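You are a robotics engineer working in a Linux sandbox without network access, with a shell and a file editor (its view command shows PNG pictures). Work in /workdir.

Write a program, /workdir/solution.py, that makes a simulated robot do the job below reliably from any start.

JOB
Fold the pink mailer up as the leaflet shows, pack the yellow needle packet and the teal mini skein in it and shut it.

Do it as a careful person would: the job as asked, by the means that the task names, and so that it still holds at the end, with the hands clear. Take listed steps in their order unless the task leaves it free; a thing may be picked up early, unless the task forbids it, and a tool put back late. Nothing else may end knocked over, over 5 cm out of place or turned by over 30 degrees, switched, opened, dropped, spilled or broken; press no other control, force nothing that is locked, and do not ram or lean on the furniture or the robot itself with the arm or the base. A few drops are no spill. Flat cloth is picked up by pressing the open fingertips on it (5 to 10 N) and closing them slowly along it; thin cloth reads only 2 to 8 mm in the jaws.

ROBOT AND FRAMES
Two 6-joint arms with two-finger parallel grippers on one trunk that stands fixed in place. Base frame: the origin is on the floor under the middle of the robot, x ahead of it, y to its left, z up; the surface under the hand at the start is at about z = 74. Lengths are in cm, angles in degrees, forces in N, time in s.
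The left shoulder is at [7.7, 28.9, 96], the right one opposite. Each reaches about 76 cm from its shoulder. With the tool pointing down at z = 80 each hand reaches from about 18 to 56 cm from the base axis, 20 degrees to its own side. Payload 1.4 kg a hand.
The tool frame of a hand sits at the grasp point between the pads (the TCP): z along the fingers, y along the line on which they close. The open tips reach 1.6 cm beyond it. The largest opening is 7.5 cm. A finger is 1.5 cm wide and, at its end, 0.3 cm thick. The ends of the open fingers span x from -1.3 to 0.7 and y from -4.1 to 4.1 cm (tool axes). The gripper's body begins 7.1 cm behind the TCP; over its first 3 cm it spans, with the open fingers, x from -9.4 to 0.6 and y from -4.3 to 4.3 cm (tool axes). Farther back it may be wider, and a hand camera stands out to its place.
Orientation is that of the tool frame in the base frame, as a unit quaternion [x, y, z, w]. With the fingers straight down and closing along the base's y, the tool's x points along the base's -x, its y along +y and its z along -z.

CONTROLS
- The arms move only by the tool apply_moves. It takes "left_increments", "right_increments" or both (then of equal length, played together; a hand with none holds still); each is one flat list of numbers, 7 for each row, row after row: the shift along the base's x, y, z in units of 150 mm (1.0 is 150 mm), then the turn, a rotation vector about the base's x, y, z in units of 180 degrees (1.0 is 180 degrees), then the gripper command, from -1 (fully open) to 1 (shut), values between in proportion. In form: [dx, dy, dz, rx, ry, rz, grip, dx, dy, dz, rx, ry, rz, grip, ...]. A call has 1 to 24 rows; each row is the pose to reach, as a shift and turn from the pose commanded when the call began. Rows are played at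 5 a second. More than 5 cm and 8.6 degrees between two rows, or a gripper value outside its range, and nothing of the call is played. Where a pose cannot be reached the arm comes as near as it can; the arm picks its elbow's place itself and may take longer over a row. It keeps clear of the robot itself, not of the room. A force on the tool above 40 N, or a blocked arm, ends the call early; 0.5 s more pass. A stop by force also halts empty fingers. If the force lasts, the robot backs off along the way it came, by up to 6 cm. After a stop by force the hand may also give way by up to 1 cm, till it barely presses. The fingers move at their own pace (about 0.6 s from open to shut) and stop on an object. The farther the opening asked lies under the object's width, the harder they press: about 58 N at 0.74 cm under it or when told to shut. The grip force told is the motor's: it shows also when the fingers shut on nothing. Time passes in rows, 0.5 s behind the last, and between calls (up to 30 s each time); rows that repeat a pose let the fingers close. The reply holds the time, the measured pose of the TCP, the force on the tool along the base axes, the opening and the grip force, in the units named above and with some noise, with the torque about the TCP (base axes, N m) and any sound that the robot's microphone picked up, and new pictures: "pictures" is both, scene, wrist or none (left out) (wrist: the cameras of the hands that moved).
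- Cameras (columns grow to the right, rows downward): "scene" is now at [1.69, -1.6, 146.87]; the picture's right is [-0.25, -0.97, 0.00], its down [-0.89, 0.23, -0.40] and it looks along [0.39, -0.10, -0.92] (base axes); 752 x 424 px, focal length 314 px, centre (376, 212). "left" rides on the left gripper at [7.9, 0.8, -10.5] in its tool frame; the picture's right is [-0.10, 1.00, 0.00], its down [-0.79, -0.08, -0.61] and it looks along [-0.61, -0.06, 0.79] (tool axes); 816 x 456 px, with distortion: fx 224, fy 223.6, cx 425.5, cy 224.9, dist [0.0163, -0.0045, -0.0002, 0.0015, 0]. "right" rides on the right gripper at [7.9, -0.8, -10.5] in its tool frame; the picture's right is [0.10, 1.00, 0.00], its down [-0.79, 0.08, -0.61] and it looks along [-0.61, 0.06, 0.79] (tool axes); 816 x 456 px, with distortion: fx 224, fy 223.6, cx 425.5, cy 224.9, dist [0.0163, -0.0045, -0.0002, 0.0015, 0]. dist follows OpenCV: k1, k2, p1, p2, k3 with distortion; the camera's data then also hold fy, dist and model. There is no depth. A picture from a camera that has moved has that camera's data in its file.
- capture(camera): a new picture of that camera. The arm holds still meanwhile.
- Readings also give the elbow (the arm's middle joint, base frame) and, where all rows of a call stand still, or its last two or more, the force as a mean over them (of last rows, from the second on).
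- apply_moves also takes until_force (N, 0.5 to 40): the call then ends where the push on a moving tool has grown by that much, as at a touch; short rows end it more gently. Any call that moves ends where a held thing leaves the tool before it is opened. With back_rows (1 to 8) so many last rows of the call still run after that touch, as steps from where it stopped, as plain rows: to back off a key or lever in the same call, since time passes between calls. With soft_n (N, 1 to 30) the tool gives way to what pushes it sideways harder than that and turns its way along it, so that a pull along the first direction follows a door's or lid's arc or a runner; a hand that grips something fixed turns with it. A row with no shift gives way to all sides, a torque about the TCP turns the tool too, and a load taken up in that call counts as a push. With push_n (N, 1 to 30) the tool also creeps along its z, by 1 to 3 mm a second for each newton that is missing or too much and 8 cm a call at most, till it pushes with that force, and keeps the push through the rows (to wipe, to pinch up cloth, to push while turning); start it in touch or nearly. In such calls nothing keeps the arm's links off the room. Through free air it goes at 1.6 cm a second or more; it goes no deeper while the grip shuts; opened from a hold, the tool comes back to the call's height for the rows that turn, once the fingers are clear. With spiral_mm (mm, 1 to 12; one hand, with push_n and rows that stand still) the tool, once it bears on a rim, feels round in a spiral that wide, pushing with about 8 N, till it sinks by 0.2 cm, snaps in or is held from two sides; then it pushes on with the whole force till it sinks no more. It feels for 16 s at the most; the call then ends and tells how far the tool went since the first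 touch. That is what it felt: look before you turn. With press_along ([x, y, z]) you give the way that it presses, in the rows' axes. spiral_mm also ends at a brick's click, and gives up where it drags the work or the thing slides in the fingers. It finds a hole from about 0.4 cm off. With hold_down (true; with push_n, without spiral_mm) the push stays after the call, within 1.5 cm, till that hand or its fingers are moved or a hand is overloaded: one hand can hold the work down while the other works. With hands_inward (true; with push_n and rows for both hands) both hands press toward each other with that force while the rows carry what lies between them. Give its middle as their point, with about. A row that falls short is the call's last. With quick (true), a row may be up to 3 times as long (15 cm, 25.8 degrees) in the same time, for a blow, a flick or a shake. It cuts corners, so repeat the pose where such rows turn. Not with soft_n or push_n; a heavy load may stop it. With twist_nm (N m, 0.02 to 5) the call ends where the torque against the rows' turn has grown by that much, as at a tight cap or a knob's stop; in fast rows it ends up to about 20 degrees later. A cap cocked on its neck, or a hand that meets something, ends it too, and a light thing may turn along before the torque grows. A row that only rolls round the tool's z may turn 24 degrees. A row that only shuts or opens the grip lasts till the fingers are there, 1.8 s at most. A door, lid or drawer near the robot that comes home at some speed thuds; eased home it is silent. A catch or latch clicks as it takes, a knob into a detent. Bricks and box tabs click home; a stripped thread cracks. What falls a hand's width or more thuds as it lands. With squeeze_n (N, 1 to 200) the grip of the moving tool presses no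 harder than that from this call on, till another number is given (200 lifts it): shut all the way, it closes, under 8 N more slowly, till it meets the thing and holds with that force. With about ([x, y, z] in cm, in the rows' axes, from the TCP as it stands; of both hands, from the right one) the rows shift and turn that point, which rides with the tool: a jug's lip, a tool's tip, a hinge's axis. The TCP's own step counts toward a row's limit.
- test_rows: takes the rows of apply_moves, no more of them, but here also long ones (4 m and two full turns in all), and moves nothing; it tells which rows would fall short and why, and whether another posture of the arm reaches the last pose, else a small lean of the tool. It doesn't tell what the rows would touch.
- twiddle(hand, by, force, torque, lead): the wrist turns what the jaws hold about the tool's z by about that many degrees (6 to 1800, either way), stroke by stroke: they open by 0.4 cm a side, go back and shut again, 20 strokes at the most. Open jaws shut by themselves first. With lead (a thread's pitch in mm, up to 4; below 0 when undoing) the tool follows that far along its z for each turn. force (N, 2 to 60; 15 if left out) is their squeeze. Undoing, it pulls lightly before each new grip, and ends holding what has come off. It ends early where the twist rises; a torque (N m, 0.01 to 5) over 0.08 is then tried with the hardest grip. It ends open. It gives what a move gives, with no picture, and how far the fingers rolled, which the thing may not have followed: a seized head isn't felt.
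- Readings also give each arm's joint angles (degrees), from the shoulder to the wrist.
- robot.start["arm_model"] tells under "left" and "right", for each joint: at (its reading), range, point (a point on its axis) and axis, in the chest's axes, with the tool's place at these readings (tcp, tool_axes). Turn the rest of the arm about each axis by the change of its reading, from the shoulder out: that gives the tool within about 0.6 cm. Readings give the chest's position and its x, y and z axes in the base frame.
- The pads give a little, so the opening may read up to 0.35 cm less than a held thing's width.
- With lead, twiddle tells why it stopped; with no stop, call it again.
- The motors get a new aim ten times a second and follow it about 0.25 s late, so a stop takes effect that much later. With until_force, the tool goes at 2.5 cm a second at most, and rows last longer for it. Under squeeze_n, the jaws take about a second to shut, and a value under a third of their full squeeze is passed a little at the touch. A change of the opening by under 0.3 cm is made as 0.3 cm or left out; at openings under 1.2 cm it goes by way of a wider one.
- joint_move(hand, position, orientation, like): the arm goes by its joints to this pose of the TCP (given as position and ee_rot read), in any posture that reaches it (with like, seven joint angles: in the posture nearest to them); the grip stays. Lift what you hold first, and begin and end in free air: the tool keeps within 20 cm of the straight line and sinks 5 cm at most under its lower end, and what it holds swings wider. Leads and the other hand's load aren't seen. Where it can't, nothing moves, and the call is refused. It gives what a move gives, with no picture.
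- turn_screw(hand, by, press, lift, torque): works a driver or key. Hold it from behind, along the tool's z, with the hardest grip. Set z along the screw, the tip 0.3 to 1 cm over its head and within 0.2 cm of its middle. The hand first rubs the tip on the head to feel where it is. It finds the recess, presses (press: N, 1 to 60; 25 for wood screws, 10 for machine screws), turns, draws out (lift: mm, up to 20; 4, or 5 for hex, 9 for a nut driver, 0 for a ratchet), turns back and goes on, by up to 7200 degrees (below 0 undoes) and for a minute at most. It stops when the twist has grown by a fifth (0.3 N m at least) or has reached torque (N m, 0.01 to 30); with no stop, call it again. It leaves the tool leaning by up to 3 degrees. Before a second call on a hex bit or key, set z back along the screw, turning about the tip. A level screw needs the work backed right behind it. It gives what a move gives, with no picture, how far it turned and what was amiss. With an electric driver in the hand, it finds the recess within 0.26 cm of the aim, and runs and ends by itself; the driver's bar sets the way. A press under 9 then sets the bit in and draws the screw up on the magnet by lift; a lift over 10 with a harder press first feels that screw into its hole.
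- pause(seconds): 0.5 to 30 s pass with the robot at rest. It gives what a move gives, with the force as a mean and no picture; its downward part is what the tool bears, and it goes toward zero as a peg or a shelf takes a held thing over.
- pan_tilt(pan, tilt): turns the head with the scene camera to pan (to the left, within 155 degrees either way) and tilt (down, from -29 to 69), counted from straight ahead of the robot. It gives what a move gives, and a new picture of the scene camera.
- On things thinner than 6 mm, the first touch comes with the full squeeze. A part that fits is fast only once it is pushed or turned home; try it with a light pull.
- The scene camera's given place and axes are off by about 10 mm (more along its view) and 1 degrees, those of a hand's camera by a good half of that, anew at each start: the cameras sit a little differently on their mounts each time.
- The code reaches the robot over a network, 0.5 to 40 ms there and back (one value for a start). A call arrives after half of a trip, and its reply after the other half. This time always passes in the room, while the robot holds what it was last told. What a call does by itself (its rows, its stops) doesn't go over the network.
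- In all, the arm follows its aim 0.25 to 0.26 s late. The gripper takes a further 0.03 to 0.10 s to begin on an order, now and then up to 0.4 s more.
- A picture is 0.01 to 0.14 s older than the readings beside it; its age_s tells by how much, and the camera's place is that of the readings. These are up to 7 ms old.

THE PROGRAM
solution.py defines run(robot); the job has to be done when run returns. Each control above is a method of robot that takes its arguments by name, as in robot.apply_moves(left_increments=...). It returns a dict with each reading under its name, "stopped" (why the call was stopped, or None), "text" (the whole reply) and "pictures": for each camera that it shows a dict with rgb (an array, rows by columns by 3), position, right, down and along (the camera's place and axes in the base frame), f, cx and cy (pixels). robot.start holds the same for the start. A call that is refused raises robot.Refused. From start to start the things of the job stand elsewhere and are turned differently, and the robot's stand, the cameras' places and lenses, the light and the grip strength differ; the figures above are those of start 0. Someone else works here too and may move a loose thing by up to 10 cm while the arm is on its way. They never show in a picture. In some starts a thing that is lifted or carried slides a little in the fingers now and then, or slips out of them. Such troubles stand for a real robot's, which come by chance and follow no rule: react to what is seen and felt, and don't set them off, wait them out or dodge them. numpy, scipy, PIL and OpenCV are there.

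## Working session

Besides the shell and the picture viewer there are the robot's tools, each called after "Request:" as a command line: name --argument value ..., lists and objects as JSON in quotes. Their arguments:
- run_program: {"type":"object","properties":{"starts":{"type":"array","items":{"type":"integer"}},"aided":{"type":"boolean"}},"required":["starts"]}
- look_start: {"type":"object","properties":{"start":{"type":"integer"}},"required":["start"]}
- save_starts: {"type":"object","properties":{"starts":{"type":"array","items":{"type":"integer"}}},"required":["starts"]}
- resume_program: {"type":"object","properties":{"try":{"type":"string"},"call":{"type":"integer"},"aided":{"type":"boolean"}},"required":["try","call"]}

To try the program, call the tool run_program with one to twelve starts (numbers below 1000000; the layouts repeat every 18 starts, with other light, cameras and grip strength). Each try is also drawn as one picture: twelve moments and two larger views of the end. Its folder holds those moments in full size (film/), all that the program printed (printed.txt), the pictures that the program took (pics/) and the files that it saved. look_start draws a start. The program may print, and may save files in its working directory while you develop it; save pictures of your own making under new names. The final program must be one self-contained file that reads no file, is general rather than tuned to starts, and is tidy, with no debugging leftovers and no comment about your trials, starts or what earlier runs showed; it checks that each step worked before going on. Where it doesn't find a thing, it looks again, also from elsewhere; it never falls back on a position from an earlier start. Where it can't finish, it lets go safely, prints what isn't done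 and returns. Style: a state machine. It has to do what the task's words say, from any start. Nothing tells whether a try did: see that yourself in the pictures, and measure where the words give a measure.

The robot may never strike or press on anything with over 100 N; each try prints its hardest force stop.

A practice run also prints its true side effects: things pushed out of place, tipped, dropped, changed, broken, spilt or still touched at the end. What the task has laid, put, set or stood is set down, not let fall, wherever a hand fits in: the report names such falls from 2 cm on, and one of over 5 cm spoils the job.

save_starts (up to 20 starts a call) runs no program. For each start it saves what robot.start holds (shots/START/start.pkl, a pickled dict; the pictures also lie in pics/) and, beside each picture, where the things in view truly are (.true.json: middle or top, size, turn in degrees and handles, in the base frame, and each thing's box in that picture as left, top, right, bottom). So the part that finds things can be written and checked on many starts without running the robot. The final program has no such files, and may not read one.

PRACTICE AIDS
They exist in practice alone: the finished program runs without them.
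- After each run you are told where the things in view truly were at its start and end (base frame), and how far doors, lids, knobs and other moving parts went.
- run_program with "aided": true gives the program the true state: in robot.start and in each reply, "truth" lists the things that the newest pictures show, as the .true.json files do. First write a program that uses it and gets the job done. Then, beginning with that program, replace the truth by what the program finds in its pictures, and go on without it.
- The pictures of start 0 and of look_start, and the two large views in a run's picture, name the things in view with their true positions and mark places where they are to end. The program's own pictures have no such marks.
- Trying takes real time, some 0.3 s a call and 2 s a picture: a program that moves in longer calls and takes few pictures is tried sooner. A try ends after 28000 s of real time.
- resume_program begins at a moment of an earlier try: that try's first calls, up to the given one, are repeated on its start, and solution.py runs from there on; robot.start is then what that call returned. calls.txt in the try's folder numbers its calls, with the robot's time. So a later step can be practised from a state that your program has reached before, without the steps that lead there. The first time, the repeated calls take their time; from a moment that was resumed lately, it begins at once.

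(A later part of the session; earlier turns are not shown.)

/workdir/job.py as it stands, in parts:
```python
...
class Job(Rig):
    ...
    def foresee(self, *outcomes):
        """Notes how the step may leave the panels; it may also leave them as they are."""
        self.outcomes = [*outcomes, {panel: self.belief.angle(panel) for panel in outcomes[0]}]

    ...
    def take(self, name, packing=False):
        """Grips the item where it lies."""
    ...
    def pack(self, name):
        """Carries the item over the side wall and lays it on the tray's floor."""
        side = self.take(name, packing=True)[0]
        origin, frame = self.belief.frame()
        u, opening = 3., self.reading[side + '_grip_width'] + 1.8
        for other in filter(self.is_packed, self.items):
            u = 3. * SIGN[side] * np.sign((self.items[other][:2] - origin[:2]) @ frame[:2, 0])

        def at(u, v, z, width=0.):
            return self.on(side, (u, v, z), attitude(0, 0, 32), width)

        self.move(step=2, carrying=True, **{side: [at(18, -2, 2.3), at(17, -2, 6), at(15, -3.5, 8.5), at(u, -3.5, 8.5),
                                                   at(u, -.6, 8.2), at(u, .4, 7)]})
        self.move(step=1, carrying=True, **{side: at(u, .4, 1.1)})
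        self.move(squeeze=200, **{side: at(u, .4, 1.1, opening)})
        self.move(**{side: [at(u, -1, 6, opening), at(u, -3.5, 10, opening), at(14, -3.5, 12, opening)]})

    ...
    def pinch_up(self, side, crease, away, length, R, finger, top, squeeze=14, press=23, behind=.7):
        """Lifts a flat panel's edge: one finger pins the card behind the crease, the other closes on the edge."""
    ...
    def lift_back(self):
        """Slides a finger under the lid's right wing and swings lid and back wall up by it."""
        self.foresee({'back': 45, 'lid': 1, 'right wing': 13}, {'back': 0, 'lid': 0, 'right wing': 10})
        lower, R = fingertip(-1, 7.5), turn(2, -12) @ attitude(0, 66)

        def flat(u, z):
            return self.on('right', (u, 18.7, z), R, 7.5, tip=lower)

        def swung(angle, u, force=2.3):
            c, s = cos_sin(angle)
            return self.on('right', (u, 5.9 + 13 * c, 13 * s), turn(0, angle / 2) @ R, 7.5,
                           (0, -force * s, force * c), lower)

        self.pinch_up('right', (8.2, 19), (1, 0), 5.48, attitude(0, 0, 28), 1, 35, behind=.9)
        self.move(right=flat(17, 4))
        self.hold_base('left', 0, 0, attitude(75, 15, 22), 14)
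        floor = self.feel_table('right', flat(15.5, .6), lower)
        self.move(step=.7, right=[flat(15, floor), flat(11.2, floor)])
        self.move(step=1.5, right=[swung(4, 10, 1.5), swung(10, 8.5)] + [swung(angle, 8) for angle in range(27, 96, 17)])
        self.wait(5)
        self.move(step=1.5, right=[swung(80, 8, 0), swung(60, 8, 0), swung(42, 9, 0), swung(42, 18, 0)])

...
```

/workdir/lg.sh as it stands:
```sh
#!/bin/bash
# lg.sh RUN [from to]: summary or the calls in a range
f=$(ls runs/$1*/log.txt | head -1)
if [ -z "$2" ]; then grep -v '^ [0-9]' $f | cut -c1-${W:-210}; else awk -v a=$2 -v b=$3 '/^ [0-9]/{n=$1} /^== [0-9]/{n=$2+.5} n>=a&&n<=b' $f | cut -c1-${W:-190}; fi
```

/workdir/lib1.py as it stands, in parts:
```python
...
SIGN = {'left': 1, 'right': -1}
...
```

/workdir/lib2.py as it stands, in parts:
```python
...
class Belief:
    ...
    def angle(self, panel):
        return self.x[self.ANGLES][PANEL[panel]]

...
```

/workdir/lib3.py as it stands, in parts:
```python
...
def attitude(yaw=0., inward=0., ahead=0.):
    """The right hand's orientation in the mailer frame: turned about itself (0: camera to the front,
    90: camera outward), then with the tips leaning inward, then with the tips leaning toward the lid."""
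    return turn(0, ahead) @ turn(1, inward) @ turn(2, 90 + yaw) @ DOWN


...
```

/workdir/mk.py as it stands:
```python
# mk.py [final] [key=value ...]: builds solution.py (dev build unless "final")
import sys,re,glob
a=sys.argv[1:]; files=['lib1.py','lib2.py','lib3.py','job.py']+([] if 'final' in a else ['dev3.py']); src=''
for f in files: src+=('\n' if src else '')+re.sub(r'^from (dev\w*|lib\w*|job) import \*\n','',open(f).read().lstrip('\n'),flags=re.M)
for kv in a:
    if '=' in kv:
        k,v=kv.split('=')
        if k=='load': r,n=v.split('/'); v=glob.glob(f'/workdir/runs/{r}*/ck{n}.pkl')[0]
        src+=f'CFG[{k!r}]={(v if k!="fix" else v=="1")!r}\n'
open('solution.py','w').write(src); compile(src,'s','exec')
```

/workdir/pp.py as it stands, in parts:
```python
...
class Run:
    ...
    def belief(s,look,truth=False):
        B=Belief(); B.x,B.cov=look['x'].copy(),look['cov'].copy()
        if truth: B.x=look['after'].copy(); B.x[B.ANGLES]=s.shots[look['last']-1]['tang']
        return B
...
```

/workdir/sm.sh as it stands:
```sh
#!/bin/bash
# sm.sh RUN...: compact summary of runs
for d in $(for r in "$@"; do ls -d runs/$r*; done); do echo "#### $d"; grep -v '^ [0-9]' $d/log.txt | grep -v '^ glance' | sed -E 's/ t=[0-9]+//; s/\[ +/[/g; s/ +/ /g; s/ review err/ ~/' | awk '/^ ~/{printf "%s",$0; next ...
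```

```bash
cd /workdir && python3 - <<'E'
s=open('job.py').read()
s=s.replace("""        side = self.take(name, packing=True)[0]
        origin, frame = self.belief.frame()
        u, opening = 3., self.reading[side + '_grip_width'] + 1.8
        for other in filter(self.is_packed, self.items):
            u = 3. * SIGN[side] * np.sign((self.items[other][:2] - origin[:2]) @ frame[:2, 0])
""","""        self.foresee({side + ' wing': self.belief.angle(side + ' wing') - 6 for side in SIGN})
        side = self.take(name, packing=True)[0]
        origin, frame = self.belief.frame()
        u, opening = 2.5, self.reading[side + '_grip_width'] + 1.4
        for other in filter(self.is_packed, self.items):
            u = 2.5 * SIGN[side] * np.sign((self.items[other][:2] - origin[:2]) @ frame[:2, 0])
""")
s=s.replace("""        self.pinch_up('right', (8.2, 19), (1, 0), 5.48, attitude(0, 0, 28), 1, 35, behind=.9)
""","""        if self.belief.angle('right wing') < 8 or self.tries['lift_back',] > 2:
            self.pinch_up('right', (8.2, 19), (1, 0), 5.48, attitude(0, 0, 28), 1, 35, behind=.9)
""")
open('job.py','w').write(s)
E
python3 mk.py fix=0 tries=2 && timeout 500 python3 dry.py 1 2>&1 | tail -30
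```

```text
start 1 {'mailer': [26.3, -0.5, -117.0], 'packet': [25.5, -37.2, 64.0], 'skein': [29.9, 27.1, -49.0]}
   explore 3 calls 27 rows margin=(3, 'l', 9) elbow=88 x=99 z=19.9
   calibrate 16 calls 126 rows margin=(27, 'l', 9) elbow=90 x=29.3 z=11.1
   park skein 10 calls 38 rows margin=(29, 'l', 8) elbow=127 x=19.7 z=8.3
   park packet 10 calls 42 rows margin=(25, 'r', 8) elbow=127 x=18.1 z=8.3
   align 7 calls 44 rows margin=(44, 'l', 9) elbow=100 x=20.4 z=7.2
   lift_back 19 calls 173 rows margin=(10, 'r', 3) elbow=70 x=18.8 z=2.5
   set_back 11 calls 90 rows margin=(16, 'r', 9) elbow=59 x=32.3 z=0.1
   raise_front 23 calls 175 rows margin=(26, 'r', 8) elbow=80 x=21.6 z=4.1
   fold_ears right 18 calls 153 rows margin=(24, 'r', 11) elbow=64 x=30.1 z=2.0
   fold_ears left 18 calls 152 rows margin=(24, 'l', 11) elbow=64 x=30.1 z=2.0
   square_up 8 calls 32 rows margin=(44, 'l', 9) elbow=100 x=22.9 z=5.4
   roll_side right 36 calls 246 rows margin=(32, 'r', 9) elbow=81 x=26.4 z=1.5
   roll_side left 38 calls 240 rows margin=(32, 'l', 9) elbow=81 x=26.4 z=1.5
   bend_flap 16 calls 118 rows margin=(5, 'r', 3) elbow=89 x=26.3 z=5.2
   bend_wing right 15 calls 115 rows margin=(14, 'r', 5) elbow=91 x=26.3 z=3.8
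   bend_wing left 15 calls 116 rows margin=(14, 'l', 5) elbow=91 x=26.3 z=3.8
   pack skein 10 calls 60 rows margin=(21, 'l', 8) elbow=112 x=17.9 z=5.5
   bend_wing right 15 calls 115 rows margin=(14, 'r', 5) elbow=91 x=26.3 z=3.8
   bend_wing left 15 calls 116 rows margin=(14, 'l', 5) elbow=91 x=26.3 z=3.8
   pack packet 10 calls 60 rows margin=(21, 'r', 8) elbow=112 x=17.9 z=5.5
   bend_wing right 15 calls 115 rows margin=(14, 'r', 5) elbow=91 x=26.3 z=3.8
   bend_wing left 15 calls 116 rows margin=(14, 'l', 5) elbow=91 x=26.3 z=3.8
   shut 9 calls 89 rows margin=(17, 'r', 9) elbow=51 x=26.9 z=9.1
Done: the mailer is folded, packed and shut.
   ['park skein', 'park packet', 'align']
```

Request:
run_program --starts '[1,2,3,4]' --aided true

```text
start 1: the program ran to its end; ended at 357 s after 220 calls; force stops 0; side effects: none; picture: runs/067_start1/film.png
truly, at the start (base frame, cm): pink mailer middle [26.3, -0.5, 74.1], turned -117.0 degrees; yellow needle packet middle [25.5, -37.2, 74.8], turned 64.0 degrees; pink mailer inside top [26.7, -0.7, 74.3], turned -117.0 degrees; teal mini skein middle [29.9, 27.1, 75.7], turned -49.0 degrees; pink mailer left outer wall middle [32.0, 10.6, 74.1], turned to -0.0 degrees (shut 90.0, open 0.0); pink mailer left wall top middle [33.6, 13.7, 74.1], turned to 0.0 degrees (shut 90.0, open 0.0); pink mailer left inner wall middle [35.2, 16.8, 74.1], turned to 0.0 degrees (shut 90.0, open 0.0); pink mailer left front ear middle [23.7, 13.9, 74.1], turned to -0.0 degrees (shut 90.0, open 0.0); pink mailer left back ear middle [39.6, 5.8, 74.1], turned to 0.0 degrees (shut 90.0, open 0.0); pink mailer front wall middle [18.3, 3.6, 74.1], turned to 0.0 degrees (shut 90.0, open 0.0); pink mailer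 back wall middle [34.4, -4.6, 74.1], turned to -0.0 degrees (shut 90.0, open 0.0); pink mailer right back ear middle [29.0, -14.9, 74.1], turned to 0.0 degrees (shut 90.0, open 0.0); pink mailer right lid wing middle [37.6, -18.1, 74.1], turned to 0.0 degrees (shut 90.0, open 0.0); pink mailer right outer wall middle [20.6, -11.6, 74.1], turned to -0.0 degrees (shut 90.0, open 0.0); pink mailer left lid wing middle [47.2, 0.7, 74.1], turned to 0.0 degrees (shut 90.0, open 0.0); pink mailer right wall top middle [19.1, -14.7, 74.1], turned to 0.0 degrees (shut 90.0, open 0.0)
truly, at the end (base frame, cm): pink mailer middle [41.7, 0.9, 74.1], turned -77.0 degrees; yellow needle packet middle [35.3, -36.6, 74.8], turned 0.0 degrees; pink mailer inside top [42.1, 1.0, 74.3], turned -77.0 degrees; teal mini skein middle [35.7, 36.8, 75.7], turned 1.0 degrees; pink mailer left lid wing middle [52.8, 14.3, 83.3], turned to 0.0 degrees (shut 90.0, open 0.0); pink mailer left inner wall middle [37.3, 19.9, 74.2], turned to -0.3 degrees (shut 90.0, open 0.0); pink mailer left wall top middle [38.1, 16.5, 74.2], turned to -0.1 degrees (shut 90.0, open 0.0); pink mailer left back ear middle [46.7, 14.0, 76.4], turned to 0.0 degrees (shut 90.0, open 0.0); pink mailer left outer wall middle [38.9, 13.1, 74.2], turned to 0.5 degrees (shut 90.0, open 0.0); pink mailer right inner wall middle [46.0, -18.0, 74.2], turned to 0.0 degrees (shut 90.0, open 0.0); pink mailer right wall top middle [45.3, -14.6, 74.2], turned to 0.3 degrees (shut 90.0, open 0.0); pink mailer right front ear middle [35.6, -12.4, 74.2], turned to 1.1 degrees (shut 90.0, open 0.0); pink mailer right outer wall middle [44.5, -11.2, 74.2], turned to 0.4 degrees (shut 90.0, open 0.0); pink mailer left front ear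 middle [30.4, 10.3, 74.2], turned to 0.1 degrees (shut 90.0, open 0.0); pink mailer right back ear middle [52.0, -8.6, 76.4], turned to -1.3 degrees (shut 90.0, open 0.0); pink mailer lid middle [55.1, 4.0, 83.3], turned to 0.4 degrees (shut 90.0, open 0.0)
truly, parts that move: pink mailer left outer wall turns from 90 (shut) to 0 (open) degrees: -0 at the start, -0.1 to 0.5 on the way, 0.5 at the end; pink mailer left wall top turns from 90 (shut) to 0 (open) degrees: 0 at the start, -0.1 to 0.3 on the way, -0.1 at the end; pink mailer left inner wall turns from 90 (shut) to 0 (open) degrees: 0 at the start, -0.3 to 0 on the way, -0.3 at the end; pink mailer left front ear turns from 90 (shut) to 0 (open) degrees: -0 at the start, -0 to 0.1 on the way, 0.1 at the end; pink mailer left back ear turns from 90 (shut) to 0 (open) degrees: 0 at the start, 0 to 0.1 on the way, 0 at the end; pink mailer front wall turns from 90 (shut) to 0 (open) degrees: 0 at the start, 0 to 0.2 on the way, 0.2 at the end; pink mailer back wall turns from 90 (shut) to 0 (open) degrees: -0 at the start, -0.1 to 100 on the way, 49 at the end; pink mailer right back ear turns from 90 (shut) to 0 (open) degrees: 0 at the start, -6.6 to 0.2 on the way, -1.3 at the end
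park packet was cut short: the packet is not in the jaws

start 2: the program ran to its end; ended at 333 s after 222 calls; force stops 0; side effects: none; picture: runs/067_start2/film.png
truly, at the start (base frame, cm): pink mailer middle [41.0, -11.4, 74.1], turned 11.0 degrees; yellow needle packet middle [42.4, -32.3, 74.8], turned 80.0 degrees; pink mailer inside top [40.9, -11.0, 74.3], turned 11.0 degrees; teal mini skein middle [51.5, 20.5, 75.7], turned -47.0 degrees; pink mailer left front ear middle [31.3, -22.4, 74.1], turned to -0.0 degrees (shut 90.0, open 0.0); pink mailer left outer wall middle [28.7, -13.8, 74.1], turned to -0.0 degrees (shut 90.0, open 0.0); pink mailer front wall middle [42.7, -20.3, 74.1], turned to 0.0 degrees (shut 90.0, open 0.0); pink mailer left wall top middle [25.3, -14.5, 74.1], turned to 0.0 degrees (shut 90.0, open 0.0); pink mailer left inner wall middle [21.9, -15.1, 74.1], turned to 0.0 degrees (shut 90.0, open 0.0); pink mailer left back ear middle [27.8, -4.9, 74.1], turned to 0.0 degrees (shut 90.0, open 0.0); pink mailer back wall middle [39.2, -2.5, 74.1], turned to -0.0 degrees (shut 90.0, open 0.0); pink mailer right front ear middle [54.1, -17.9, 74.1], turned to -0.0 degrees (shut 90.0, open 0.0); pink mailer right outer wall middle [53.2, -9.0, 74.1], turned to -0.0 degrees (shut 90.0, open 0.0); pink mailer tuck flap middle [35.9, 14.6, 74.1], turned to -0.0 degrees (shut 90.0, open 0.0); pink mailer left lid wing middle [27.1, 4.2, 74.1], turned to 0.0 degrees (shut 90.0, open 0.0); pink mailer right wall top middle [56.6, -8.3, 74.1], turned to 0.0 degrees (shut 90.0, open 0.0)
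truly, at the end (base frame, cm): pink mailer middle [48.2, 0.5, 74.1], turned -96.0 degrees; yellow needle packet middle [34.9, -36.8, 74.8], turned 0.0 degrees; pink mailer inside top [48.6, 0.4, 74.3], turned -96.0 degrees; teal mini skein middle [35.4, 36.4, 75.7], turned -1.0 degrees; pink mailer right inner wall middle [46.2, -18.8, 74.2], turned to 0.1 degrees (shut 90.0, open 0.0); pink mailer right lid wing middle [54.6, -10.7, 86.2], turned to 16.6 degrees (shut 90.0, open 0.0); pink mailer left front ear middle [40.5, 12.9, 74.3], turned to 1.2 degrees (shut 90.0, open 0.0); pink mailer right wall top middle [46.6, -15.4, 74.2], turned to 1.0 degrees (shut 90.0, open 0.0); pink mailer right outer wall middle [46.9, -12.0, 74.2], turned to 0.1 degrees (shut 90.0, open 0.0); pink mailer right front ear middle [38.1, -10.2, 74.3], turned to 1.1 degrees (shut 90.0, open 0.0); pink mailer left inner wall middle [50.1, 19.8, 74.3], turned to 0.0 degrees (shut 90.0, open 0.0); pink mailer left wall top middle [49.8, 16.4, 74.2], turned to 0.2 degrees (shut 90.0, open 0.0); pink mailer right back ear middle [53.5, -11.7, 77.1], turned to -1.2 degrees (shut 90.0, open 0.0); pink mailer left outer wall middle [49.4, 12.9, 74.2], turned to 0.7 degrees (shut 90.0, open 0.0); pink mailer left lid wing middle [57.3, 10.1, 86.1], turned to 0.2 degrees (shut 90.0, open 0.0); pink mailer left back ear middle [55.8, 11.4, 77.1], turned to -1.1 degrees (shut 90.0, open 0.0)
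truly, parts that move: pink mailer left front ear turns from 90 (shut) to 0 (open) degrees: -0 at the start, -0 to 1.3 on the way, 1.2 at the end; pink mailer left outer wall turns from 90 (shut) to 0 (open) degrees: -0 at the start, -0 to 1.2 on the way, 0.7 at the end; pink mailer front wall turns from 90 (shut) to 0 (open) degrees: 0 at the start, 0 to 0.6 on the way, 0.5 at the end; pink mailer left wall top turns from 90 (shut) to 0 (open) degrees: 0 at the start, 0 to 0.2 on the way, 0.2 at the end; pink mailer left inner wall turns from 90 (shut) to 0 (open) degrees: 0 at the start, 0 to 0 on the way, 0 at the end; pink mailer left back ear turns from 90 (shut) to 0 (open) degrees: 0 at the start, -1.1 to 0.2 on the way, -1.1 at the end; pink mailer back wall turns from 90 (shut) to 0 (open) degrees: -0 at the start, -0.1 to 138.6 on the way, 80.1 at the end; pink mailer right front ear turns from 90 (shut) to 0 (open) degrees: -0 at the start, -0 to 8.9 on the way, 1.1 at the end

start 3: the program ran to its end; ended at 254 s after 171 calls; force stops 0; side effects: none; picture: runs/067_start3/film.png
truly, at the start (base frame, cm): pink mailer middle [33.8, 5.9, 74.1], turned -65.0 degrees; yellow needle packet middle [36.6, -28.6, 74.8], turned 156.0 degrees; pink mailer inside top [34.2, 6.1, 74.3], turned -65.0 degrees; teal mini skein middle [24.3, 29.6, 75.7], turned 22.0 degrees; pink mailer right front ear middle [30.7, -8.4, 74.1], turned to -0.0 degrees (shut 90.0, open 0.0); pink mailer left outer wall middle [28.5, 17.2, 74.1], turned to -0.0 degrees (shut 90.0, open 0.0); pink mailer left wall top middle [27.0, 20.4, 74.1], turned to 0.0 degrees (shut 90.0, open 0.0); pink mailer right wall top middle [40.6, -8.6, 74.1], turned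 to 0.0 degrees (shut 90.0, open 0.0); pink mailer right outer wall middle [39.1, -5.4, 74.1], turned to -0.0 degrees (shut 90.0, open 0.0); pink mailer left back ear middle [36.9, 20.2, 74.1], turned to 0.0 degrees (shut 90.0, open 0.0); pink mailer right inner wall middle [42.0, -11.7, 74.1], turned to 0.0 degrees (shut 90.0, open 0.0); pink mailer left inner wall middle [25.5, 23.5, 74.1], turned to 0.0 degrees (shut 90.0, open 0.0); pink mailer left front ear middle [20.8, 12.6, 74.1], turned to -0.0 degrees (shut 90.0, open 0.0); pink mailer front wall middle [25.6, 2.1, 74.1], turned to 0.0 degrees (shut 90.0, open 0.0); pink mailer back wall middle [42.0, 9.7, 74.1], turned to -0.0 degrees (shut 90.0, open 0.0); pink mailer left lid wing middle [45.6, 23.1, 74.1], turned to 0.0 degrees (shut 90.0, open 0.0)
truly, at the end (base frame, cm): pink mailer middle [45.3, 0.6, 74.1], turned -91.0 degrees; yellow needle packet middle [34.0, -36.5, 74.8], turned 178.0 degrees; pink mailer inside top [45.7, 0.5, 74.3], turned -91.0 degrees; teal mini skein middle [35.6, 36.9, 75.7], turned 2.0 degrees; pink mailer right lid wing middle [52.1, -10.0, 86.2], turned to 15.4 degrees (shut 90.0, open 0.0); pink mailer right inner wall middle [45.0, -18.9, 74.4], turned to 0.4 degrees (shut 90.0, open 0.0); pink mailer left lid wing middle [53.1, 11.0, 86.1], turned to 0.1 degrees (shut 90.0, open 0.0); pink mailer left inner wall middle [45.7, 20.0, 74.2], turned to 0.2 degrees (shut 90.0, open 0.0); pink mailer right wall top middle [45.0, -15.4, 74.2], turned to 1.2 degrees (shut 90.0, open 0.0); pink mailer left wall top middle [45.6, 16.5, 74.2], turned to 0.2 degrees (shut 90.0, open 0.0); pink mailer left front ear middle [36.6, 12.3, 74.2], turned to 0.3 degrees (shut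 90.0, open 0.0); pink mailer right front ear middle [36.2, -10.9, 74.3], turned to 1.2 degrees (shut 90.0, open 0.0); pink mailer left outer wall middle [45.5, 13.1, 74.2], turned to 0.3 degrees (shut 90.0, open 0.0); pink mailer right outer wall middle [45.1, -11.9, 74.2], turned to 0.7 degrees (shut 90.0, open 0.0); pink mailer right back ear middle [51.4, -11.2, 77.1], turned to 0.6 degrees (shut 90.0, open 0.0); pink mailer left back ear middle [51.9, 12.1, 77.1], turned to -1.2 degrees (shut 90.0, open 0.0)
truly, parts that move: pink mailer right front ear turns from 90 (shut) to 0 (open) degrees: -0 at the start, -0 to 5.9 on the way, 1.2 at the end; pink mailer left outer wall turns from 90 (shut) to 0 (open) degrees: -0 at the start, -0.3 to 0.3 on the way, 0.3 at the end; pink mailer left wall top turns from 90 (shut) to 0 (open) degrees: 0 at the start, 0 to 0.2 on the way, 0.2 at the end; pink mailer right wall top turns from 90 (shut) to 0 (open) degrees: 0 at the start, -0.1 to 3.3 on the way, 1.2 at the end; pink mailer right outer wall turns from 90 (shut) to 0 (open) degrees: -0 at the start, -0 to 7 on the way, 0.7 at the end; pink mailer left back ear turns from 90 (shut) to 0 (open) degrees: 0 at the start, -1.2 to 0.1 on the way, -1.2 at the end; pink mailer right inner wall turns from 90 (shut) to 0 (open) degrees: 0 at the start, 0 to 0.4 on the way, 0.4 at the end; pink mailer left inner wall turns from 90 (shut) to 0 (open) degrees: 0 at the start, 0 to 0.2 on the way, 0.2 at the end

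start 4: the program ran to its end; ended at 362 s after 184 calls; force stops 0; side effects: none; picture: runs/067_start4/film.png
truly, at the start (base frame, cm): pink mailer middle [29.6, 8.3, 74.1], turned -76.0 degrees; yellow needle packet middle [27.3, -31.0, 74.8], turned -89.0 degrees; pink mailer inside top [30.0, 8.4, 74.3], turned -76.0 degrees; teal mini skein middle [34.8, 32.9, 75.7], turned 11.0 degrees; pink mailer left back ear middle [35.5, 21.7, 74.1], turned to 0.0 degrees (shut 90.0, open 0.0); pink mailer left outer wall middle [26.7, 20.5, 74.1], turned to -0.0 degrees (shut 90.0, open 0.0); pink mailer left wall top middle [25.8, 23.9, 74.1], turned to 0.0 degrees (shut 90.0, open 0.0); pink mailer right front ear middle [23.7, -5.0, 74.1], turned to -0.0 degrees (shut 90.0, open 0.0); pink mailer left inner wall middle [25.0, 27.2, 74.1], turned to 0.0 degrees (shut 90.0, open 0.0); pink mailer right outer wall middle [32.6, -3.8, 74.1], turned to -0.0 degrees (shut 90.0, open 0.0); pink mailer right wall top middle [33.4, -7.2, 74.1], turned to 0.0 degrees (shut 90.0, open 0.0); pink mailer left lid wing middle [44.6, 22.8, 74.1], turned to 0.0 degrees (shut 90.0, open 0.0); pink mailer right inner wall middle [34.2, -10.5, 74.1], turned to 0.0 degrees (shut 90.0, open 0.0); pink mailer back wall middle [38.4, 10.5, 74.1], turned to -0.0 degrees (shut 90.0, open 0.0); pink mailer left front ear middle [18.2, 17.5, 74.1], turned to -0.0 degrees (shut 90.0, open 0.0); pink mailer front wall middle [20.8, 6.2, 74.1], turned to 0.0 degrees (shut 90.0, open 0.0)
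truly, at the end (base frame, cm): pink mailer middle [47.1, 0.5, 74.1], turned -86.0 degrees; yellow needle packet middle [34.8, -36.3, 74.8], turned 1.0 degrees; pink mailer inside top [47.5, 0.6, 74.3], turned -86.0 degrees; teal mini skein middle [34.8, 32.9, 75.7], turned 11.0 degrees; pink mailer left inner wall middle [45.8, 19.9, 74.2], turned to -0.0 degrees (shut 90.0, open 0.0); pink mailer left wall top middle [46.1, 16.5, 74.2], turned to -0.0 degrees (shut 90.0, open 0.0); pink mailer right inner wall middle [48.4, -18.8, 74.2], turned to 0.3 degrees (shut 90.0, open 0.0); pink mailer right wall top middle [48.2, -15.4, 74.2], turned to 0.7 degrees (shut 90.0, open 0.0); pink mailer right lid wing middle [56.3, -9.3, 86.0], turned to 15.5 degrees (shut 90.0, open 0.0); pink mailer right front ear middle [39.0, -11.6, 74.2], turned to 1.1 degrees (shut 90.0, open 0.0); pink mailer left lid wing middle [55.5, 11.7, 85.8], turned to 0.1 degrees (shut 90.0, open 0.0); pink mailer left outer wall middle [46.3, 13.0, 74.2], turned to 0.2 degrees (shut 90.0, open 0.0); pink mailer right outer wall middle [47.9, -11.9, 74.2], turned to 0.0 degrees (shut 90.0, open 0.0); pink mailer left front ear middle [37.4, 11.5, 74.2], turned to 0.3 degrees (shut 90.0, open 0.0); pink mailer left back ear middle [53.1, 12.6, 77.0], turned to -1.0 degrees (shut 90.0, open 0.0); pink mailer right back ear middle [54.6, -10.6, 77.1], turned to -0.1 degrees (shut 90.0, open 0.0)
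truly, parts that move: pink mailer left back ear turns from 90 (shut) to 0 (open) degrees: 0 at the start, -1.1 to 0.1 on the way, -1 at the end; pink mailer left outer wall turns from 90 (shut) to 0 (open) degrees: -0 at the start, -0 to 0.4 on the way, 0.2 at the end; pink mailer left wall top turns from 90 (shut) to 0 (open) degrees: 0 at the start, 0 to 0.1 on the way, -0 at the end; pink mailer right front ear turns from 90 (shut) to 0 (open) degrees: -0 at the start, -0 to 6.1 on the way, 1.1 at the end; pink mailer left inner wall turns from 90 (shut) to 0 (open) degrees: 0 at the start, 0 to 0.1 on the way, -0 at the end; pink mailer right outer wall turns from 90 (shut) to 0 (open) degrees: -0 at the start, -0 to 7.1 on the way, 0 at the end; pink mailer right wall top turns from 90 (shut) to 0 (open) degrees: 0 at the start, -0.1 to 3.3 on the way, 0.7 at the end; pink mailer left lid wing turns from 90 (shut) to 0 (open) degrees: 0 at the start, 0 to 0.1 on the way, 0.1 at the end
```

```bash
cd /workdir && ./sm.sh 067
```

```text
#### runs/067_start1

0 explore [26.3 -0.5 -117. ]  ~[-0.5 -0.4 0.4] 
9 calibrate [26.3 -0.5 -117. ] 
 calibrate err[-0.1 -0.1 0.6] 
 offsets [0.3 -0. 0.2 -4.1 2.8 -2.2 0.1 0.3 0.5 -2.4 -0.4 -3.6] flat 30.5 near 18.0 ~[-0.2 -0.1 0.6] 
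55 park skein [26.3 -0.5 -117. ]  ~[-0.2 -0.2 0.6] 
71 park packet [26.3 -0.5 -117. ] 
park packet was cut short: the packet is not in the jaws ~[-0.2 -0.2 0.6] 
84 park packet [26.3 -0.5 -117. ]  ~[-0.2 -0.2 0.6] 
100 align [26.3 -0.5 -117. ]  ~[-0.2 -0.1 0.9] 
113 align [30.5 0.2 -94. ]  ~[-0.3 -0.1 0.5] 
126 lift_back [30.9 0.2 -91. ] 
 ! 141 lift_back:19 right hand out of reach, approached as far as the arm can: row 17 (row ~[-0.3 -0.2 0.5] 
151 set_back [31.1 0.2 -90. ] back=42 RW=16 ~[-0.6 -0.1 1.1] 
171 align [35.8 0.8 -83. ] back=35 RBE=-2 RT=-1 RI=-1 RW=16
 BAD glance err[-0.7 -0.1 0.9] back=10/35 ~[-0.2 -0.1 0.7] 
184 lift_back [30.9 0.1 -88. ] back=36 RBE=-1 RW=16
 ! 190 lift_back:19 right hand out of reach, approached as far as the arm can: row 17 (row ~[-0.2 -0.1 0.6] 
200 set_back [31. 0.1 -88. ] back=51 flap=-4 RBE=-1 RW=16 ~[-0.2 0. 0.7] 
end 220 [41.7 0.9 -77. ] base=0 front=0 back=49 lid=0 flap=-0 RFE=1 RBE=-1 RO=0 RT=0 RI=0 RW=16 LFE=0 LBE=0 LO=0 LT=-0 LI=-0 LW=0 cpu=13

#### runs/067_start2

0 explore [41. -11.4 11. ]  ~[-0.2 0.6 1. ] 
9 calibrate [41. -11.4 11. ] 
 calibrate err[-0.1 0.2 0.2] 
 offsets [-0.8 1.2 0.2 -0. -1.8 0.5 -0. 0.3 0.1 0.1 0.5 0.1] flat 32.5 near 17.5 ~[0. 0.2 0.2] 
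55 search skein [41. -11.4 11. ]  ~[0. 0.2 0.3] 
66 park skein [41. -11.4 11. ]  ~[0. 0.2 0.2] 
82 park packet [41. -11.4 11. ]  ~[0. 0.2 0.3] 
98 align [41. -11.4 11. ]  ~[0.1 0.1 -0.1] 
111 align [38.3 -7.9 -13. ]  ~[0. 0.2 0.2] 
124 align [35.8 -5.6 -39. ]  ~[-0. 0.2 -0. ] 
137 align [33.5 -2.4 -70. ]  ~[0. 0.2 -0.3] 
150 align [32.5 -0.5 -85. ]  ~[0. 0.2 0.5] 
163 lift_back [32.6 -0.3 -88. ] 
 ! 178 lift_back:19 right hand out of reach, approached as far as the arm can: row 17 (row ~[-0. 0.2 0.2] 
188 set_back [32.8 -0.4 -87. ] back=43 RW=17 ~[0.1 0.2 0.4] 
205 set_back [50.2 2.4 -104. ] back=79 RFE=1 RT=1 RW=17 LBE=-1 ~[0. 0.2 0.4] RBE=2/-1
end 222 [48.2 0.5 -96. ] base=0 front=0 back=80 lid=-0 flap=0 RFE=1 RBE=-1 RO=0 RT=1 RI=0 RW=17 LFE=1 LBE=-1 LO=1 LT=0 LI=0 LW=0 cpu=11

#### runs/067_start3

0 explore [33.8 5.9 -65. ]  ~[-0.1 0.4 1.2] 
9 calibrate [33.8 5.9 -65. ] 
 calibrate err[0. -0.2 0.7] 
 offsets [-0.9 0. 0.5 -0. -1.3 -2.4 0.1 -1.8 1.3 -3.6 -1.8 1.6] flat 32.5 near 19.0 ~[0. -0.2 0.6] 
55 park skein [33.8 5.9 -65. ]  ~[-0. -0.2 0.7] 
71 park packet [33.8 5.9 -65. ]  ~[-0. -0.2 0.7] 
87 align [33.8 5.9 -65. ]  ~[0. -0.2 0.8] 
100 align [32.7 0.7 -87. ]  ~[0.1 -0.2 0.2] 
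113 lift_back [32.7 0.4 -89. ] 
 ! 128 lift_back:19 right hand out of reach, approached as far as the arm can: row 18 (row ~[0.1 -0.2 0.9] 
138 park packet [32.9 0.3 -89. ] back=47 RW=16 ~[0.1 -0.2 0.9] 
154 set_back [32.9 0.3 -89. ] back=47 RW=16 ~[0.1 -0.2 0.6] 
end 171 [45.3 0.6 -91. ] base=0 front=1 back=84 lid=1 flap=0 RFE=1 RBE=1 RO=1 RT=1 RI=0 RW=15 LFE=0 LBE=-1 LO=0 LT=0 LI=0 LW=0 cpu=9

#### runs/067_start4

0 explore [29.6 8.3 -76. ]  ~[0.3 -0.4 0.3] 
9 calibrate [29.6 8.3 -76. ] 
 calibrate err[0.2 -0.3 -0.3] 
 offsets [-0.1 0. 0.5 0.3 0.5 -2.6 0. -0. 0.4 -2.6 -0.1 5.2] flat 30.5 near 19.5 ~[0.1 -0.3 -0.3] 
55 park packet [29.6 8.3 -76. ]  ~[0.2 -0.3 -0.4] 
71 align [29.6 8.3 -76. ]  ~[0.1 -0.4 0.2] 
84 lift_back [30.4 1.3 -88. ] 
 ! 99 lift_back:19 right hand out of reach, approached as far as the arm can: row 18 (row ~[0.1 -0.4 -0.3] 
109 set_back [30.6 1.4 -86. ] back=46 RW=16 ~[0.2 -0.4 0.3] 
126 raise_front [45.8 1. -91. ] front=1 back=84 RFE=1 RT=1 RW=16 LBE=-1 ~[0.2 -0.3 0.4] 
155 raise_front [46.5 0.7 -89. ] back=76 RFE=1 RW=16 LBE=-1 ~[0.2 -0.3 -0.1] 
end 184 [47.1 0.5 -86. ] base=0 front=0 back=75 lid=0 flap=0 RFE=1 RBE=-0 RO=0 RT=1 RI=0 RW=16 LFE=0 LBE=-1 LO=0 LT=-0 LI=-0 LW=0 cpu=10
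```

```bash
cd /workdir && ./lg.sh 067_start1 141 171; ./lg.sh 067_start1 200 220 | grep -v withdraw; ./lg.sh 067_start2 188 222 | grep -v withdraw
```

```text
 141 lift_back:19 R[8.1 7.3 12.1] e[0.1 2.5 -0.8] f[2 4 -3] w7.5 [31.1 0.2 -90. ] back=85 lid=7 RW=23 right hand out of reach, approached as far as the arm can: row 17 (row
 142 lift_back:20 
 143 lift_back:21 R[18. 18.4 9. ] e[0. 2.8 0.3] f[-1 -2 0] w7.5 back=42 lid=1 RW=16 
 144 withdraw:5 R[18.9 1.5 14.5] e[-0.1 2.9 0.5] f[0 1 1] w7.5 
 145 withdraw:5 L[0.1 -1. 5.1] e[0.1 0. 0.1] f[0 0 -2] w0.0 
 146 withdraw:5 L[-4.9 -0.8 11.1] e[0.1 0.2 0.1] f[1 0 1] w0.0 
 147 withdraw:5 L[-19.1 -1.7 13.9] e[-0.2 0.2 -0.1] f[0 -2 0] w7.5 
 review err[-0.3 -0.2 0.5] 
== 151 set_back [ 31.1   0.2 -90. ] back=42 RW=16 t=211
 152 set_back:10 R[16.2 14.2 9.5] e[-0. 3.1 0.7] f[0 -2 0] w5.0 
 glance err[-0.4 -0.2 0.4] 
 155 set_back:12 R[12.1 11.2 3. ] e[-0.1 2.7 0.6] f[0 0 0] w5.0 
 156 set_back:13 R[12. 10.7 3.7] e[-0.2 2.8 0.7] f[0 2 1] w0.2 [31. -0.4 -87. ] t1 back=41 lid=-1 RBE=-7 
 157 set_back:14 R[12.1 9.6 4.1] e[-0.1 2.6 0.6] f[1 2 -1] w0.2 [30.4 -0.4 -87. ] back=48 RBE=-4 
 158 set_back:16 R[12.1 9. 4.3] e[-0.1 2.8 0.6] f[0 -2 1] w0.1 [42.9 -0.9 -84. ] back=53 RBE=-6 
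 159 set_back:17 R[12.4 7.6 3.6] e[0.2 4.5 1.4] f[-1 2 -1] w0.0 [40.1 0. -81. ] back=41 lid=1 RBE=-0 stopped in row 4 (right hand): the held thing left the tool; the comma
 160 set_back:17 L[-19.2 -15.5 14. ] e[0. 0. 0.] f[0 1 0] w7.5 R[12.3 2.5 1.2] e[0.1 -0.6 -1. ] f[0 0 2] w0.0 [35.8 0.8 -83. ] t25 back=35 RBE=-2 RT=-1 RI=-1 
 161 set_back:18 [35.8 0.8 -83. ] t25 
 162 set_back:19 R[12.2 7.2 3.6] e[-0. 0.8 0. ] f[0 -2 1] w0.0 [35.8 0.8 -83. ] t25 
 163 set_back:20 R[24. 2.1 12.9] e[0. 0.1 -0.1] f[0 2 0] w4.0 [35.8 0.8 -83. ] t25 
 164 withdraw:5 L[-19. -4.7 14. ] e[-0. 0.3 0. ] f[1 -2 0] w7.5 [35.8 0.8 -83. ] t25 
 165 withdraw:5 R[19. -5.2 13.9] e[0. -0.1 -0.1] f[0 2 0] w7.5 [35.8 0.8 -83. ] t25 
 166 get_in_step:5 [35.8 0.8 -83. ] t25 
 167 get_in_step:5 [35.8 0.8 -83. ] t25 
 review err[-0.6 -0.1 1.1] 
== 200 set_back [ 31.    0.1 -88. ] back=51 flap=-4 RBE=-1 RW=16 t=310
 201 set_back:10 R[16.2 13.8 9.7] e[-0. 3. 0.5] f[0 -3 -1] w5.0 flap=-0 
 glance err[-0.3 -0.1 0.6] 
 204 set_back:12 R[12.3 10.9 3.3] e[0.1 2.8 0.5] f[0 0 0] w5.0 
 205 set_back:13 R[12.1 10.8 3.7] e[-0.1 2.9 0.7] f[1 1 1] w0.2 [31.2 -0.5 -84. ] t2 back=46 lid=-1 RBE=-4 
 206 set_back:14 R[12. 9.5 4.3] e[-0.2 2.6 0.9] f[1 1 3] w0.2 [30.8 -0.3 -85. ] back=53 RBE=-1 
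 207 set_back:16 R[11.7 8.6 4.7] e[-0.5 2.4 1.1] f[0 -4 4] w0.2 [44.1 0.3 -87. ] back=64 
 208 set_back:17 R[12.2 5.3 1.9] e[-0. 2.2 -0.4] f[0 0 0] w0.0 [41.7 0.9 -77. ] back=49 lid=0 RFE=1 stopped in row 12 (right hand): the held thing left the tool; the comm
 209 set_back:17 L[-19. -15.6 14. ] e[-0. -0.1 0. ] f[0 1 1] w7.5 R[12.2 2.3 1.3] e[0. -0.8 -0.9] f[1 1 1] w0.0 
 210 set_back:18 
 211 set_back:19 R[11.9 6.8 3.5] e[-0.3 0.4 -0.1] f[0 -3 0] w0.0 
 212 set_back:20 R[23.9 1.6 13. ] e[-0.1 -0.4 -0. ] f[2 3 -1] w4.0 
 215 get_in_step:5 
 216 get_in_step:5 
 review err[-0.2 0. 0.7] 
== end 220 [ 41.7   0.9 -77. ] base=0 front=0 back=49 lid=0 flap=-0 RFE=1 RBE=-1 RO=0 RT=0 RI=0 RW=16 LFE=0 LBE=0 LO=0 LT=-0 LI=-0 LW=0 t=357 cpu=13
== 188 set_back [ 32.8  -0.4 -87. ] back=43 RW=17 t=250
 189 set_back:10 R[16.3 13.6 9.2] e[0.1 2.5 0.3] f[0 0 1] w5.0 
 glance err[-0.2 0.2 0.2] 
 192 set_back:12 R[12.3 10.6 2.6] e[0.1 2.2 0.1] f[-1 1 1] w5.0 
 193 set_back:13 R[11.7 9.7 4.2] e[-0.5 1.8 1.2] f[1 2 5] w0.2 [34.2 0.3 -87. ] back=58 lid=-1 RBE=1 
 194 set_back:14 R[11.8 8.9 4.5] e[-0.4 1.9 1. ] f[1 2 3] w0.2 back=66 RBE=3 
 195 set_back:16 R[11.5 8.2 4.6] e[-0.7 2. 1. ] f[1 -4 4] w0.2 [46.1 1.1 -91. ] back=78 RBE=1 
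 196 set_back:17 R[11.2 4.9 3.3] e[-1. 1.8 1. ] f[0 -2 8] w0.2 [47.4 1.4 -92. ] t1 back=137 RBE=-1 RT=1 
 197 set_back:18 [47.8 1.4 -93. ] t1 RBE=-2 
 198 set_back:19 R[11.3 10. 4.8] e[-0.9 3.6 1.1] f[1 -1 1] w0.2 [50.5 2.3 -103. ] back=83 RBE=-10 
 199 set_back:20 R[23.7 4.3 13.1] e[-0.3 2.3 0.1] f[0 2 -1] w4.0 [50.2 2.4 -104. ] back=79 RBE=-1 
 review err[0.1 0.2 0.4] 
== 205 set_back [  50.2    2.4 -104. ] back=79 RFE=1 RT=1 RW=17 LBE=-1 t=292
 206 set_back:10 R[15.4 10.3 10.6] e[-0.8 2.3 0.3] f[0 0 0] w5.0 
 glance err[0. 0.3 0.3] 
 209 set_back:12 R[11.5 8.8 3.7] e[-0.7 2.2 0.2] f[1 -3 1] w5.0 
 210 set_back:13 R[11.3 8.8 3.9] e[-0.9 2.2 0.3] f[0 1 2] w0.2 [51.6 1.8 -100. ] back=75 RBE=7 
 211 set_back:14 R[11.3 8.8 3.9] e[-0.9 2.2 0.3] f[0 0 1] w0.2 
 212 set_back:16 R[11.5 8.7 4.3] e[-0.7 2.5 0.7] f[-1 3 0] w0.2 [49.3 1.3 -104. ] t1 back=82 RBE=-11 
 213 set_back:17 R[11.5 4.9 2.7] e[-0.7 1.8 0.5] f[0 -1 6] w0.2 [48. 0.7 -99. ] t12 back=138 RFE=9 RBE=-13 RO=10 RT=2 
 214 set_back:18 [48.3 0.7 -100. ] t12 
 215 set_back:19 R[11.6 9.2 4.2] e[-0.6 2.8 0.6] f[-1 -3 0] w0.2 [48.2 0.5 -96. ] t1 back=80 RFE=1 RBE=-3 RO=-2 RT=1 
 216 set_back:20 R[23.7 4.3 13.2] e[-0.3 2.3 0.2] f[1 3 -1] w4.0 RBE=-1 RO=0 
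 review err[0. 0.2 0.4] RBE=2/-1
== end 222 [ 48.2   0.5 -96. ] base=0 front=0 back=80 lid=-0 flap=0 RFE=1 RBE=-1 RO=0 RT=1 RI=0 RW=17 LFE=1 LBE=-1 LO=1 LT=0 LI=0 LW=0 t=333 cpu=11
```

```bash
cd /workdir && ./lg.sh 067_start4 109 184 | grep -v withdraw;  ./lg.sh 067_start1 71 84
```

```text
== 109 set_back [ 30.6   1.4 -86. ] back=46 RW=16 t=164
 110 set_back:10 R[16.1 12. 9.2] e[-0.1 1.1 0.1] f[1 -2 0] w5.0 
 glance err[-0. -0.3 -0.3] 
 113 set_back:12 R[12.2 9.1 2.6] e[-0. 0.8 -0. ] f[0 0 1] w5.0 
 114 set_back:13 R[11.8 8.5 3.6] e[-0.4 0.6 0.6] f[1 1 1] w0.2 [32.7 2.7 -93. ] back=65 RFE=1 RBE=-4 
 115 set_back:14 R[12. 7.6 3.8] e[-0.2 0.6 0.3] f[1 1 0] w0.2 [32. 2.3 -92. ] back=69 RBE=-3 
 116 set_back:16 R[12. 6.9 3.9] e[-0.2 0.7 0.2] f[0 -4 3] w0.2 [45.5 1.2 -94. ] t1 back=82 
 117 set_back:17 R[11.5 3.6 2.8] e[-0.7 0.5 0.5] f[1 -3 9] w0.2 [45.4 1.5 -92. ] t9 back=140 RFE=5 RBE=-8 RO=6 RT=3 
 118 set_back:18 [45.9 1.5 -94. ] t10 RFE=6 RBE=-9 
 119 set_back:19 R[11.8 8.4 4. ] e[-0.4 2. 0.3] f[0 0 2] w0.2 [46.4 0.9 -89. ] t2 back=84 RFE=1 RBE=2 RO=2 RT=1 
 120 set_back:20 R[23.7 3. 13. ] e[-0.3 1. -0. ] f[0 2 0] w4.0 [45.8 1. -91. ] RBE=-0 
 review err[ 0.2 -0.4 0.3] 
== 126 raise_front [ 45.8   1.  -91. ] front=1 back=84 RFE=1 RT=1 RW=16 LBE=-1 t=206
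 127 raise_front:19 R[9.9 -7.2 10.1] e[-0.1 0.8 0.1] f[1 -2 0] w7.5 
 128 pinch_up:11 R[6.2 -4.7 2.6] e[0.2 0.5 -0.1] f[1 0 0] w7.5 back=82 
 glance err[ 0. -0.2 0.3] 
 131 pinch_up:13 R[6.4 -4.5 0.4] e[0.4 0.6 0.2] f[4 3 24] w7.5 front=-1 
 132 pinch_up:14 R[6.9 -5.4 -0.4] e[0.9 -0.3 -0.6] f[0 0 25] w6.0 
 133 pinch_up:15 R[6.5 -3.5 -0.5] e[0.5 1.6 -0.7] f[2 0 17] w2.9 back=78 
 134 pinch_up:16 
 135 pinch_up:18 R[6.2 -5.5 0.6] e[0.2 -0.3 0.4] f[3 -2 4] w7.5 
 136 pinch_up:19 R[5.7 -4. 4.3] e[-0.3 1.1 0.1] f[0 0 -1] w7.5 
 137 raise_front:21 R[5.9 -12.1 4.4] e[-0.1 0.8 -0.2] f[1 -1 1] w2.2 
 138 hold_base:5 L[3. 2.1 2. ] e[0. 0.1 0. ] f[-1 -1 1] w0.0 
 139 hold_base:7 L[2.9 1.5 0.3] e[-0.1 -0.5 0.1] f[-5 -3 21] w0.0 back=76 
 140 feel_table:2 R[6.4 -12.4 0.2] e[0.4 0.5 -0.5] f[-1 0 1] w2.2 
 141 raise_front:24 R[6.5 -12.3 0.2] e[0.5 0.6 -0.2] f[1 -4 5] w2.2 
 142 raise_front:25 L[3.1 2. 0.4] e[0.1 0. 0.2] f[-4 0 19] w0.0 R[6. -11.1 0.3] e[-0. 0.8 -0.2] f[2 -9 4] w2.2 [46.5 0.8 -89. ] 
 143 raise_front:26 L[3.1 1.9 0.3] e[0.1 -0.1 0.1] f[-5 0 17] w0.0 R[6.4 -1.3 4.3] e[0.4 0.8 0.6] f[1 0 1] w1.3 
 144 raise_front:26 L[3.1 1.9 0.3] e[0.1 -0.1 0.1] f[-4 0 19] w0.0 R[6.4 -0.8 3.5] e[0.4 1.3 -0.2] f[0 -2 1] w1.3 
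 145 raise_front:27 
 146 raise_front:28 L[3.2 2.1 0.4] e[0.2 0.1 0.2] f[-4 -2 19] w0.0 R[5.7 -7.8 4.8] e[-0.3 1.1 0. ] f[2 0 1] w2.3 
 147 raise_front:29 R[5.8 -8.8 7.8] e[-0.2 1.1 0.1] f[-2 1 -1] w2.3 
 review err[ 0.2 -0.3 0.4] 
== 155 raise_front [ 46.5   0.7 -89. ] back=76 RFE=1 RW=16 LBE=-1 t=285
 156 raise_front:19 R[9.9 -7. 10.1] e[-0.1 1. 0.1] f[1 -2 0] w7.5 
 157 pinch_up:11 R[6.2 -4.6 2.5] e[0.2 0.5 -0.2] f[1 -1 1] w7.5 
 glance err[ 0.1 -0.1 0.4] 
 160 pinch_up:13 R[6.3 -4.5 0.3] e[0.3 0.7 0.1] f[5 2 21] w7.5 front=-1 
 161 pinch_up:14 R[6.8 -5.6 -0.4] e[0.8 -0.4 -0.6] f[1 1 25] w5.7 
 162 pinch_up:15 R[6.6 -3.7 -0.5] e[0.6 1.4 -0.7] f[1 -1 16] w3.0 
 163 pinch_up:16 
 164 pinch_up:18 R[6.3 -5.7 0.6] e[0.3 -0.6 0.4] f[0 -1 7] w7.5 
 165 pinch_up:19 R[5.7 -3.9 4.4] e[-0.3 1.3 0.2] f[-2 3 -1] w7.5 
 166 raise_front:21 R[6. -12.6 4.2] e[0. 0.3 -0.4] f[1 0 1] w2.2 
 167 hold_base:5 L[3.1 2.3 2. ] e[0.1 0.3 -0. ] f[-1 -1 0] w0.0 
 168 hold_base:7 L[2.9 1.6 0.3] e[-0.1 -0.4 0.1] f[-5 -3 19] w0.0 
 169 feel_table:2 R[6.3 -12.4 0.3] e[0.3 0.5 -0.4] f[0 0 1] w2.2 
 170 raise_front:24 R[6.2 -12.2 0.3] e[0.2 0.7 -0.2] f[1 -2 0] w2.2 
 171 raise_front:25 L[3.1 2. 0.4] e[0.1 -0. 0.2] f[-4 -2 17] w0.0 R[6.1 -11.3 0.4] e[0.1 0.6 -0.2] f[2 -7 1] w2.2 [47.1 0.6 -86. ] 
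 172 raise_front:26 L[3.1 1.9 0.3] e[0.1 -0.1 0.1] f[-3 -1 16] w0.0 R[6.3 -1.2 4.6] e[0.3 0.9 0.9] f[1 0 1] w1.3 
 173 raise_front:26 L[3.1 1.9 0.3] e[0.1 -0.1 0.1] f[-3 -1 16] w0.0 R[6.4 -0.7 3.8] e[0.4 1.4 0.1] f[2 -1 2] w1.3 
 174 raise_front:27 
 175 raise_front:28 L[3.1 2.1 0.4] e[0.1 0.1 0.2] f[-3 0 18] w0.0 R[5.7 -7.7 4.9] e[-0.3 1.2 0.1] f[1 -1 1] w2.2 
 176 raise_front:29 R[5.7 -8.8 8. ] e[-0.2 1.1 0.3] f[-1 1 0] w2.2 
 review err[ 0.2 -0.3 -0.1] 
== end 184 [ 47.1   0.5 -86. ] base=0 front=0 back=75 lid=0 flap=0 RFE=1 RBE=-0 RO=0 RT=1 RI=0 RW=16 LFE=0 LBE=-1 LO=0 LT=-0 LI=-0 LW=0 t=362 cpu=10
== 71 park packet [  26.3   -0.5 -117. ]  t=80
 72 take:7 R[33. 15.6 6.9] e[0. -0.2 -0.1] f[0 0 -1] w6.4 
 75 take:15 R[33.8 15.2 0.7] e[0.2 -0.5 -0.1] f[1 0 0] w6.4 
 76 take:16 R[33.8 15.5 0.7] e[0.2 -0.2 -0.1] f[0 -1 1] w0.0 
park packet was cut short: the packet is not in the jaws
 77 back_off:6 L[-19.5 -7.2 21.9] e[-0.1 0.1 0.1] f[0 0 0] w7.5 
 78 back_off:6 R[35. 15.7 8.7] e[-0.1 0.1 0.2] f[0 1 -1] w1.5 
 79 withdraw:5 L[-18.1 -6.6 13.8] e[0.2 -0.8 -0.2] f[1 1 0] w7.5 
 80 withdraw:5 R[15.7 11.2 13.9] e[-0. 0.2 -0.1] f[0 0 -1] w7.5 
 review err[-0.2 -0.2 0.6] 
```

```bash
cd /workdir && ls runs/067_start1 | head -30; sed -n '141p' runs/067_start1/calls.txt | cut -c1-900; grep -h "out of reach" runs/067_start*/calls.txt | cut -c1-700 | head; W=400 ./lg.sh 067_start1 136 141
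```

```text
calls.txt
ck0.pkl
ck100.pkl
ck113.pkl
ck126.pkl
ck151.pkl
ck171.pkl
ck184.pkl
ck200.pkl
ck220.pkl
ck55.pkl
ck71.pkl
ck84.pkl
ck9.pkl
data.pkl
film
film.png
log.txt
pics
printed.txt
solution.py
141 191.6 s apply_moves
 136 lift_back:15 R[17.3 18.9 3.7] e[0.3 0.2 -0.3] f[0 -2 2] w7.5 
 137 hold_base:5 L[-0.2 -0.1 2.1] e[-0.2 -0.1 0.1] f[-1 -1 0] w0.0 
 138 hold_base:7 L[-0.5 -0.3 0.2] e[-0.5 -0.3 -0. ] f[-1 -6 27] w0.0 
 139 feel_table:2 R[15.6 18.6 -0.1] e[0.1 -0.1 -0.7] f[1 0 4] w7.5 
 140 lift_back:18 R[11.3 18.6 0.1] e[0.1 -0.1 0. ] f[1 1 0] w7.5 
  ! 141 lift_back:19 right hand out of reach, approached as far as the arm can: row 17 (row
 141 lift_back:19 R[8.1 7.3 12.1] e[0.1 2.5 -0.8] f[2 4 -3] w7.5 [31.1 0.2 -90. ] back=85 lid=7 RW=23 right hand out of reach, approached as far as the arm can: row 17 (row
```

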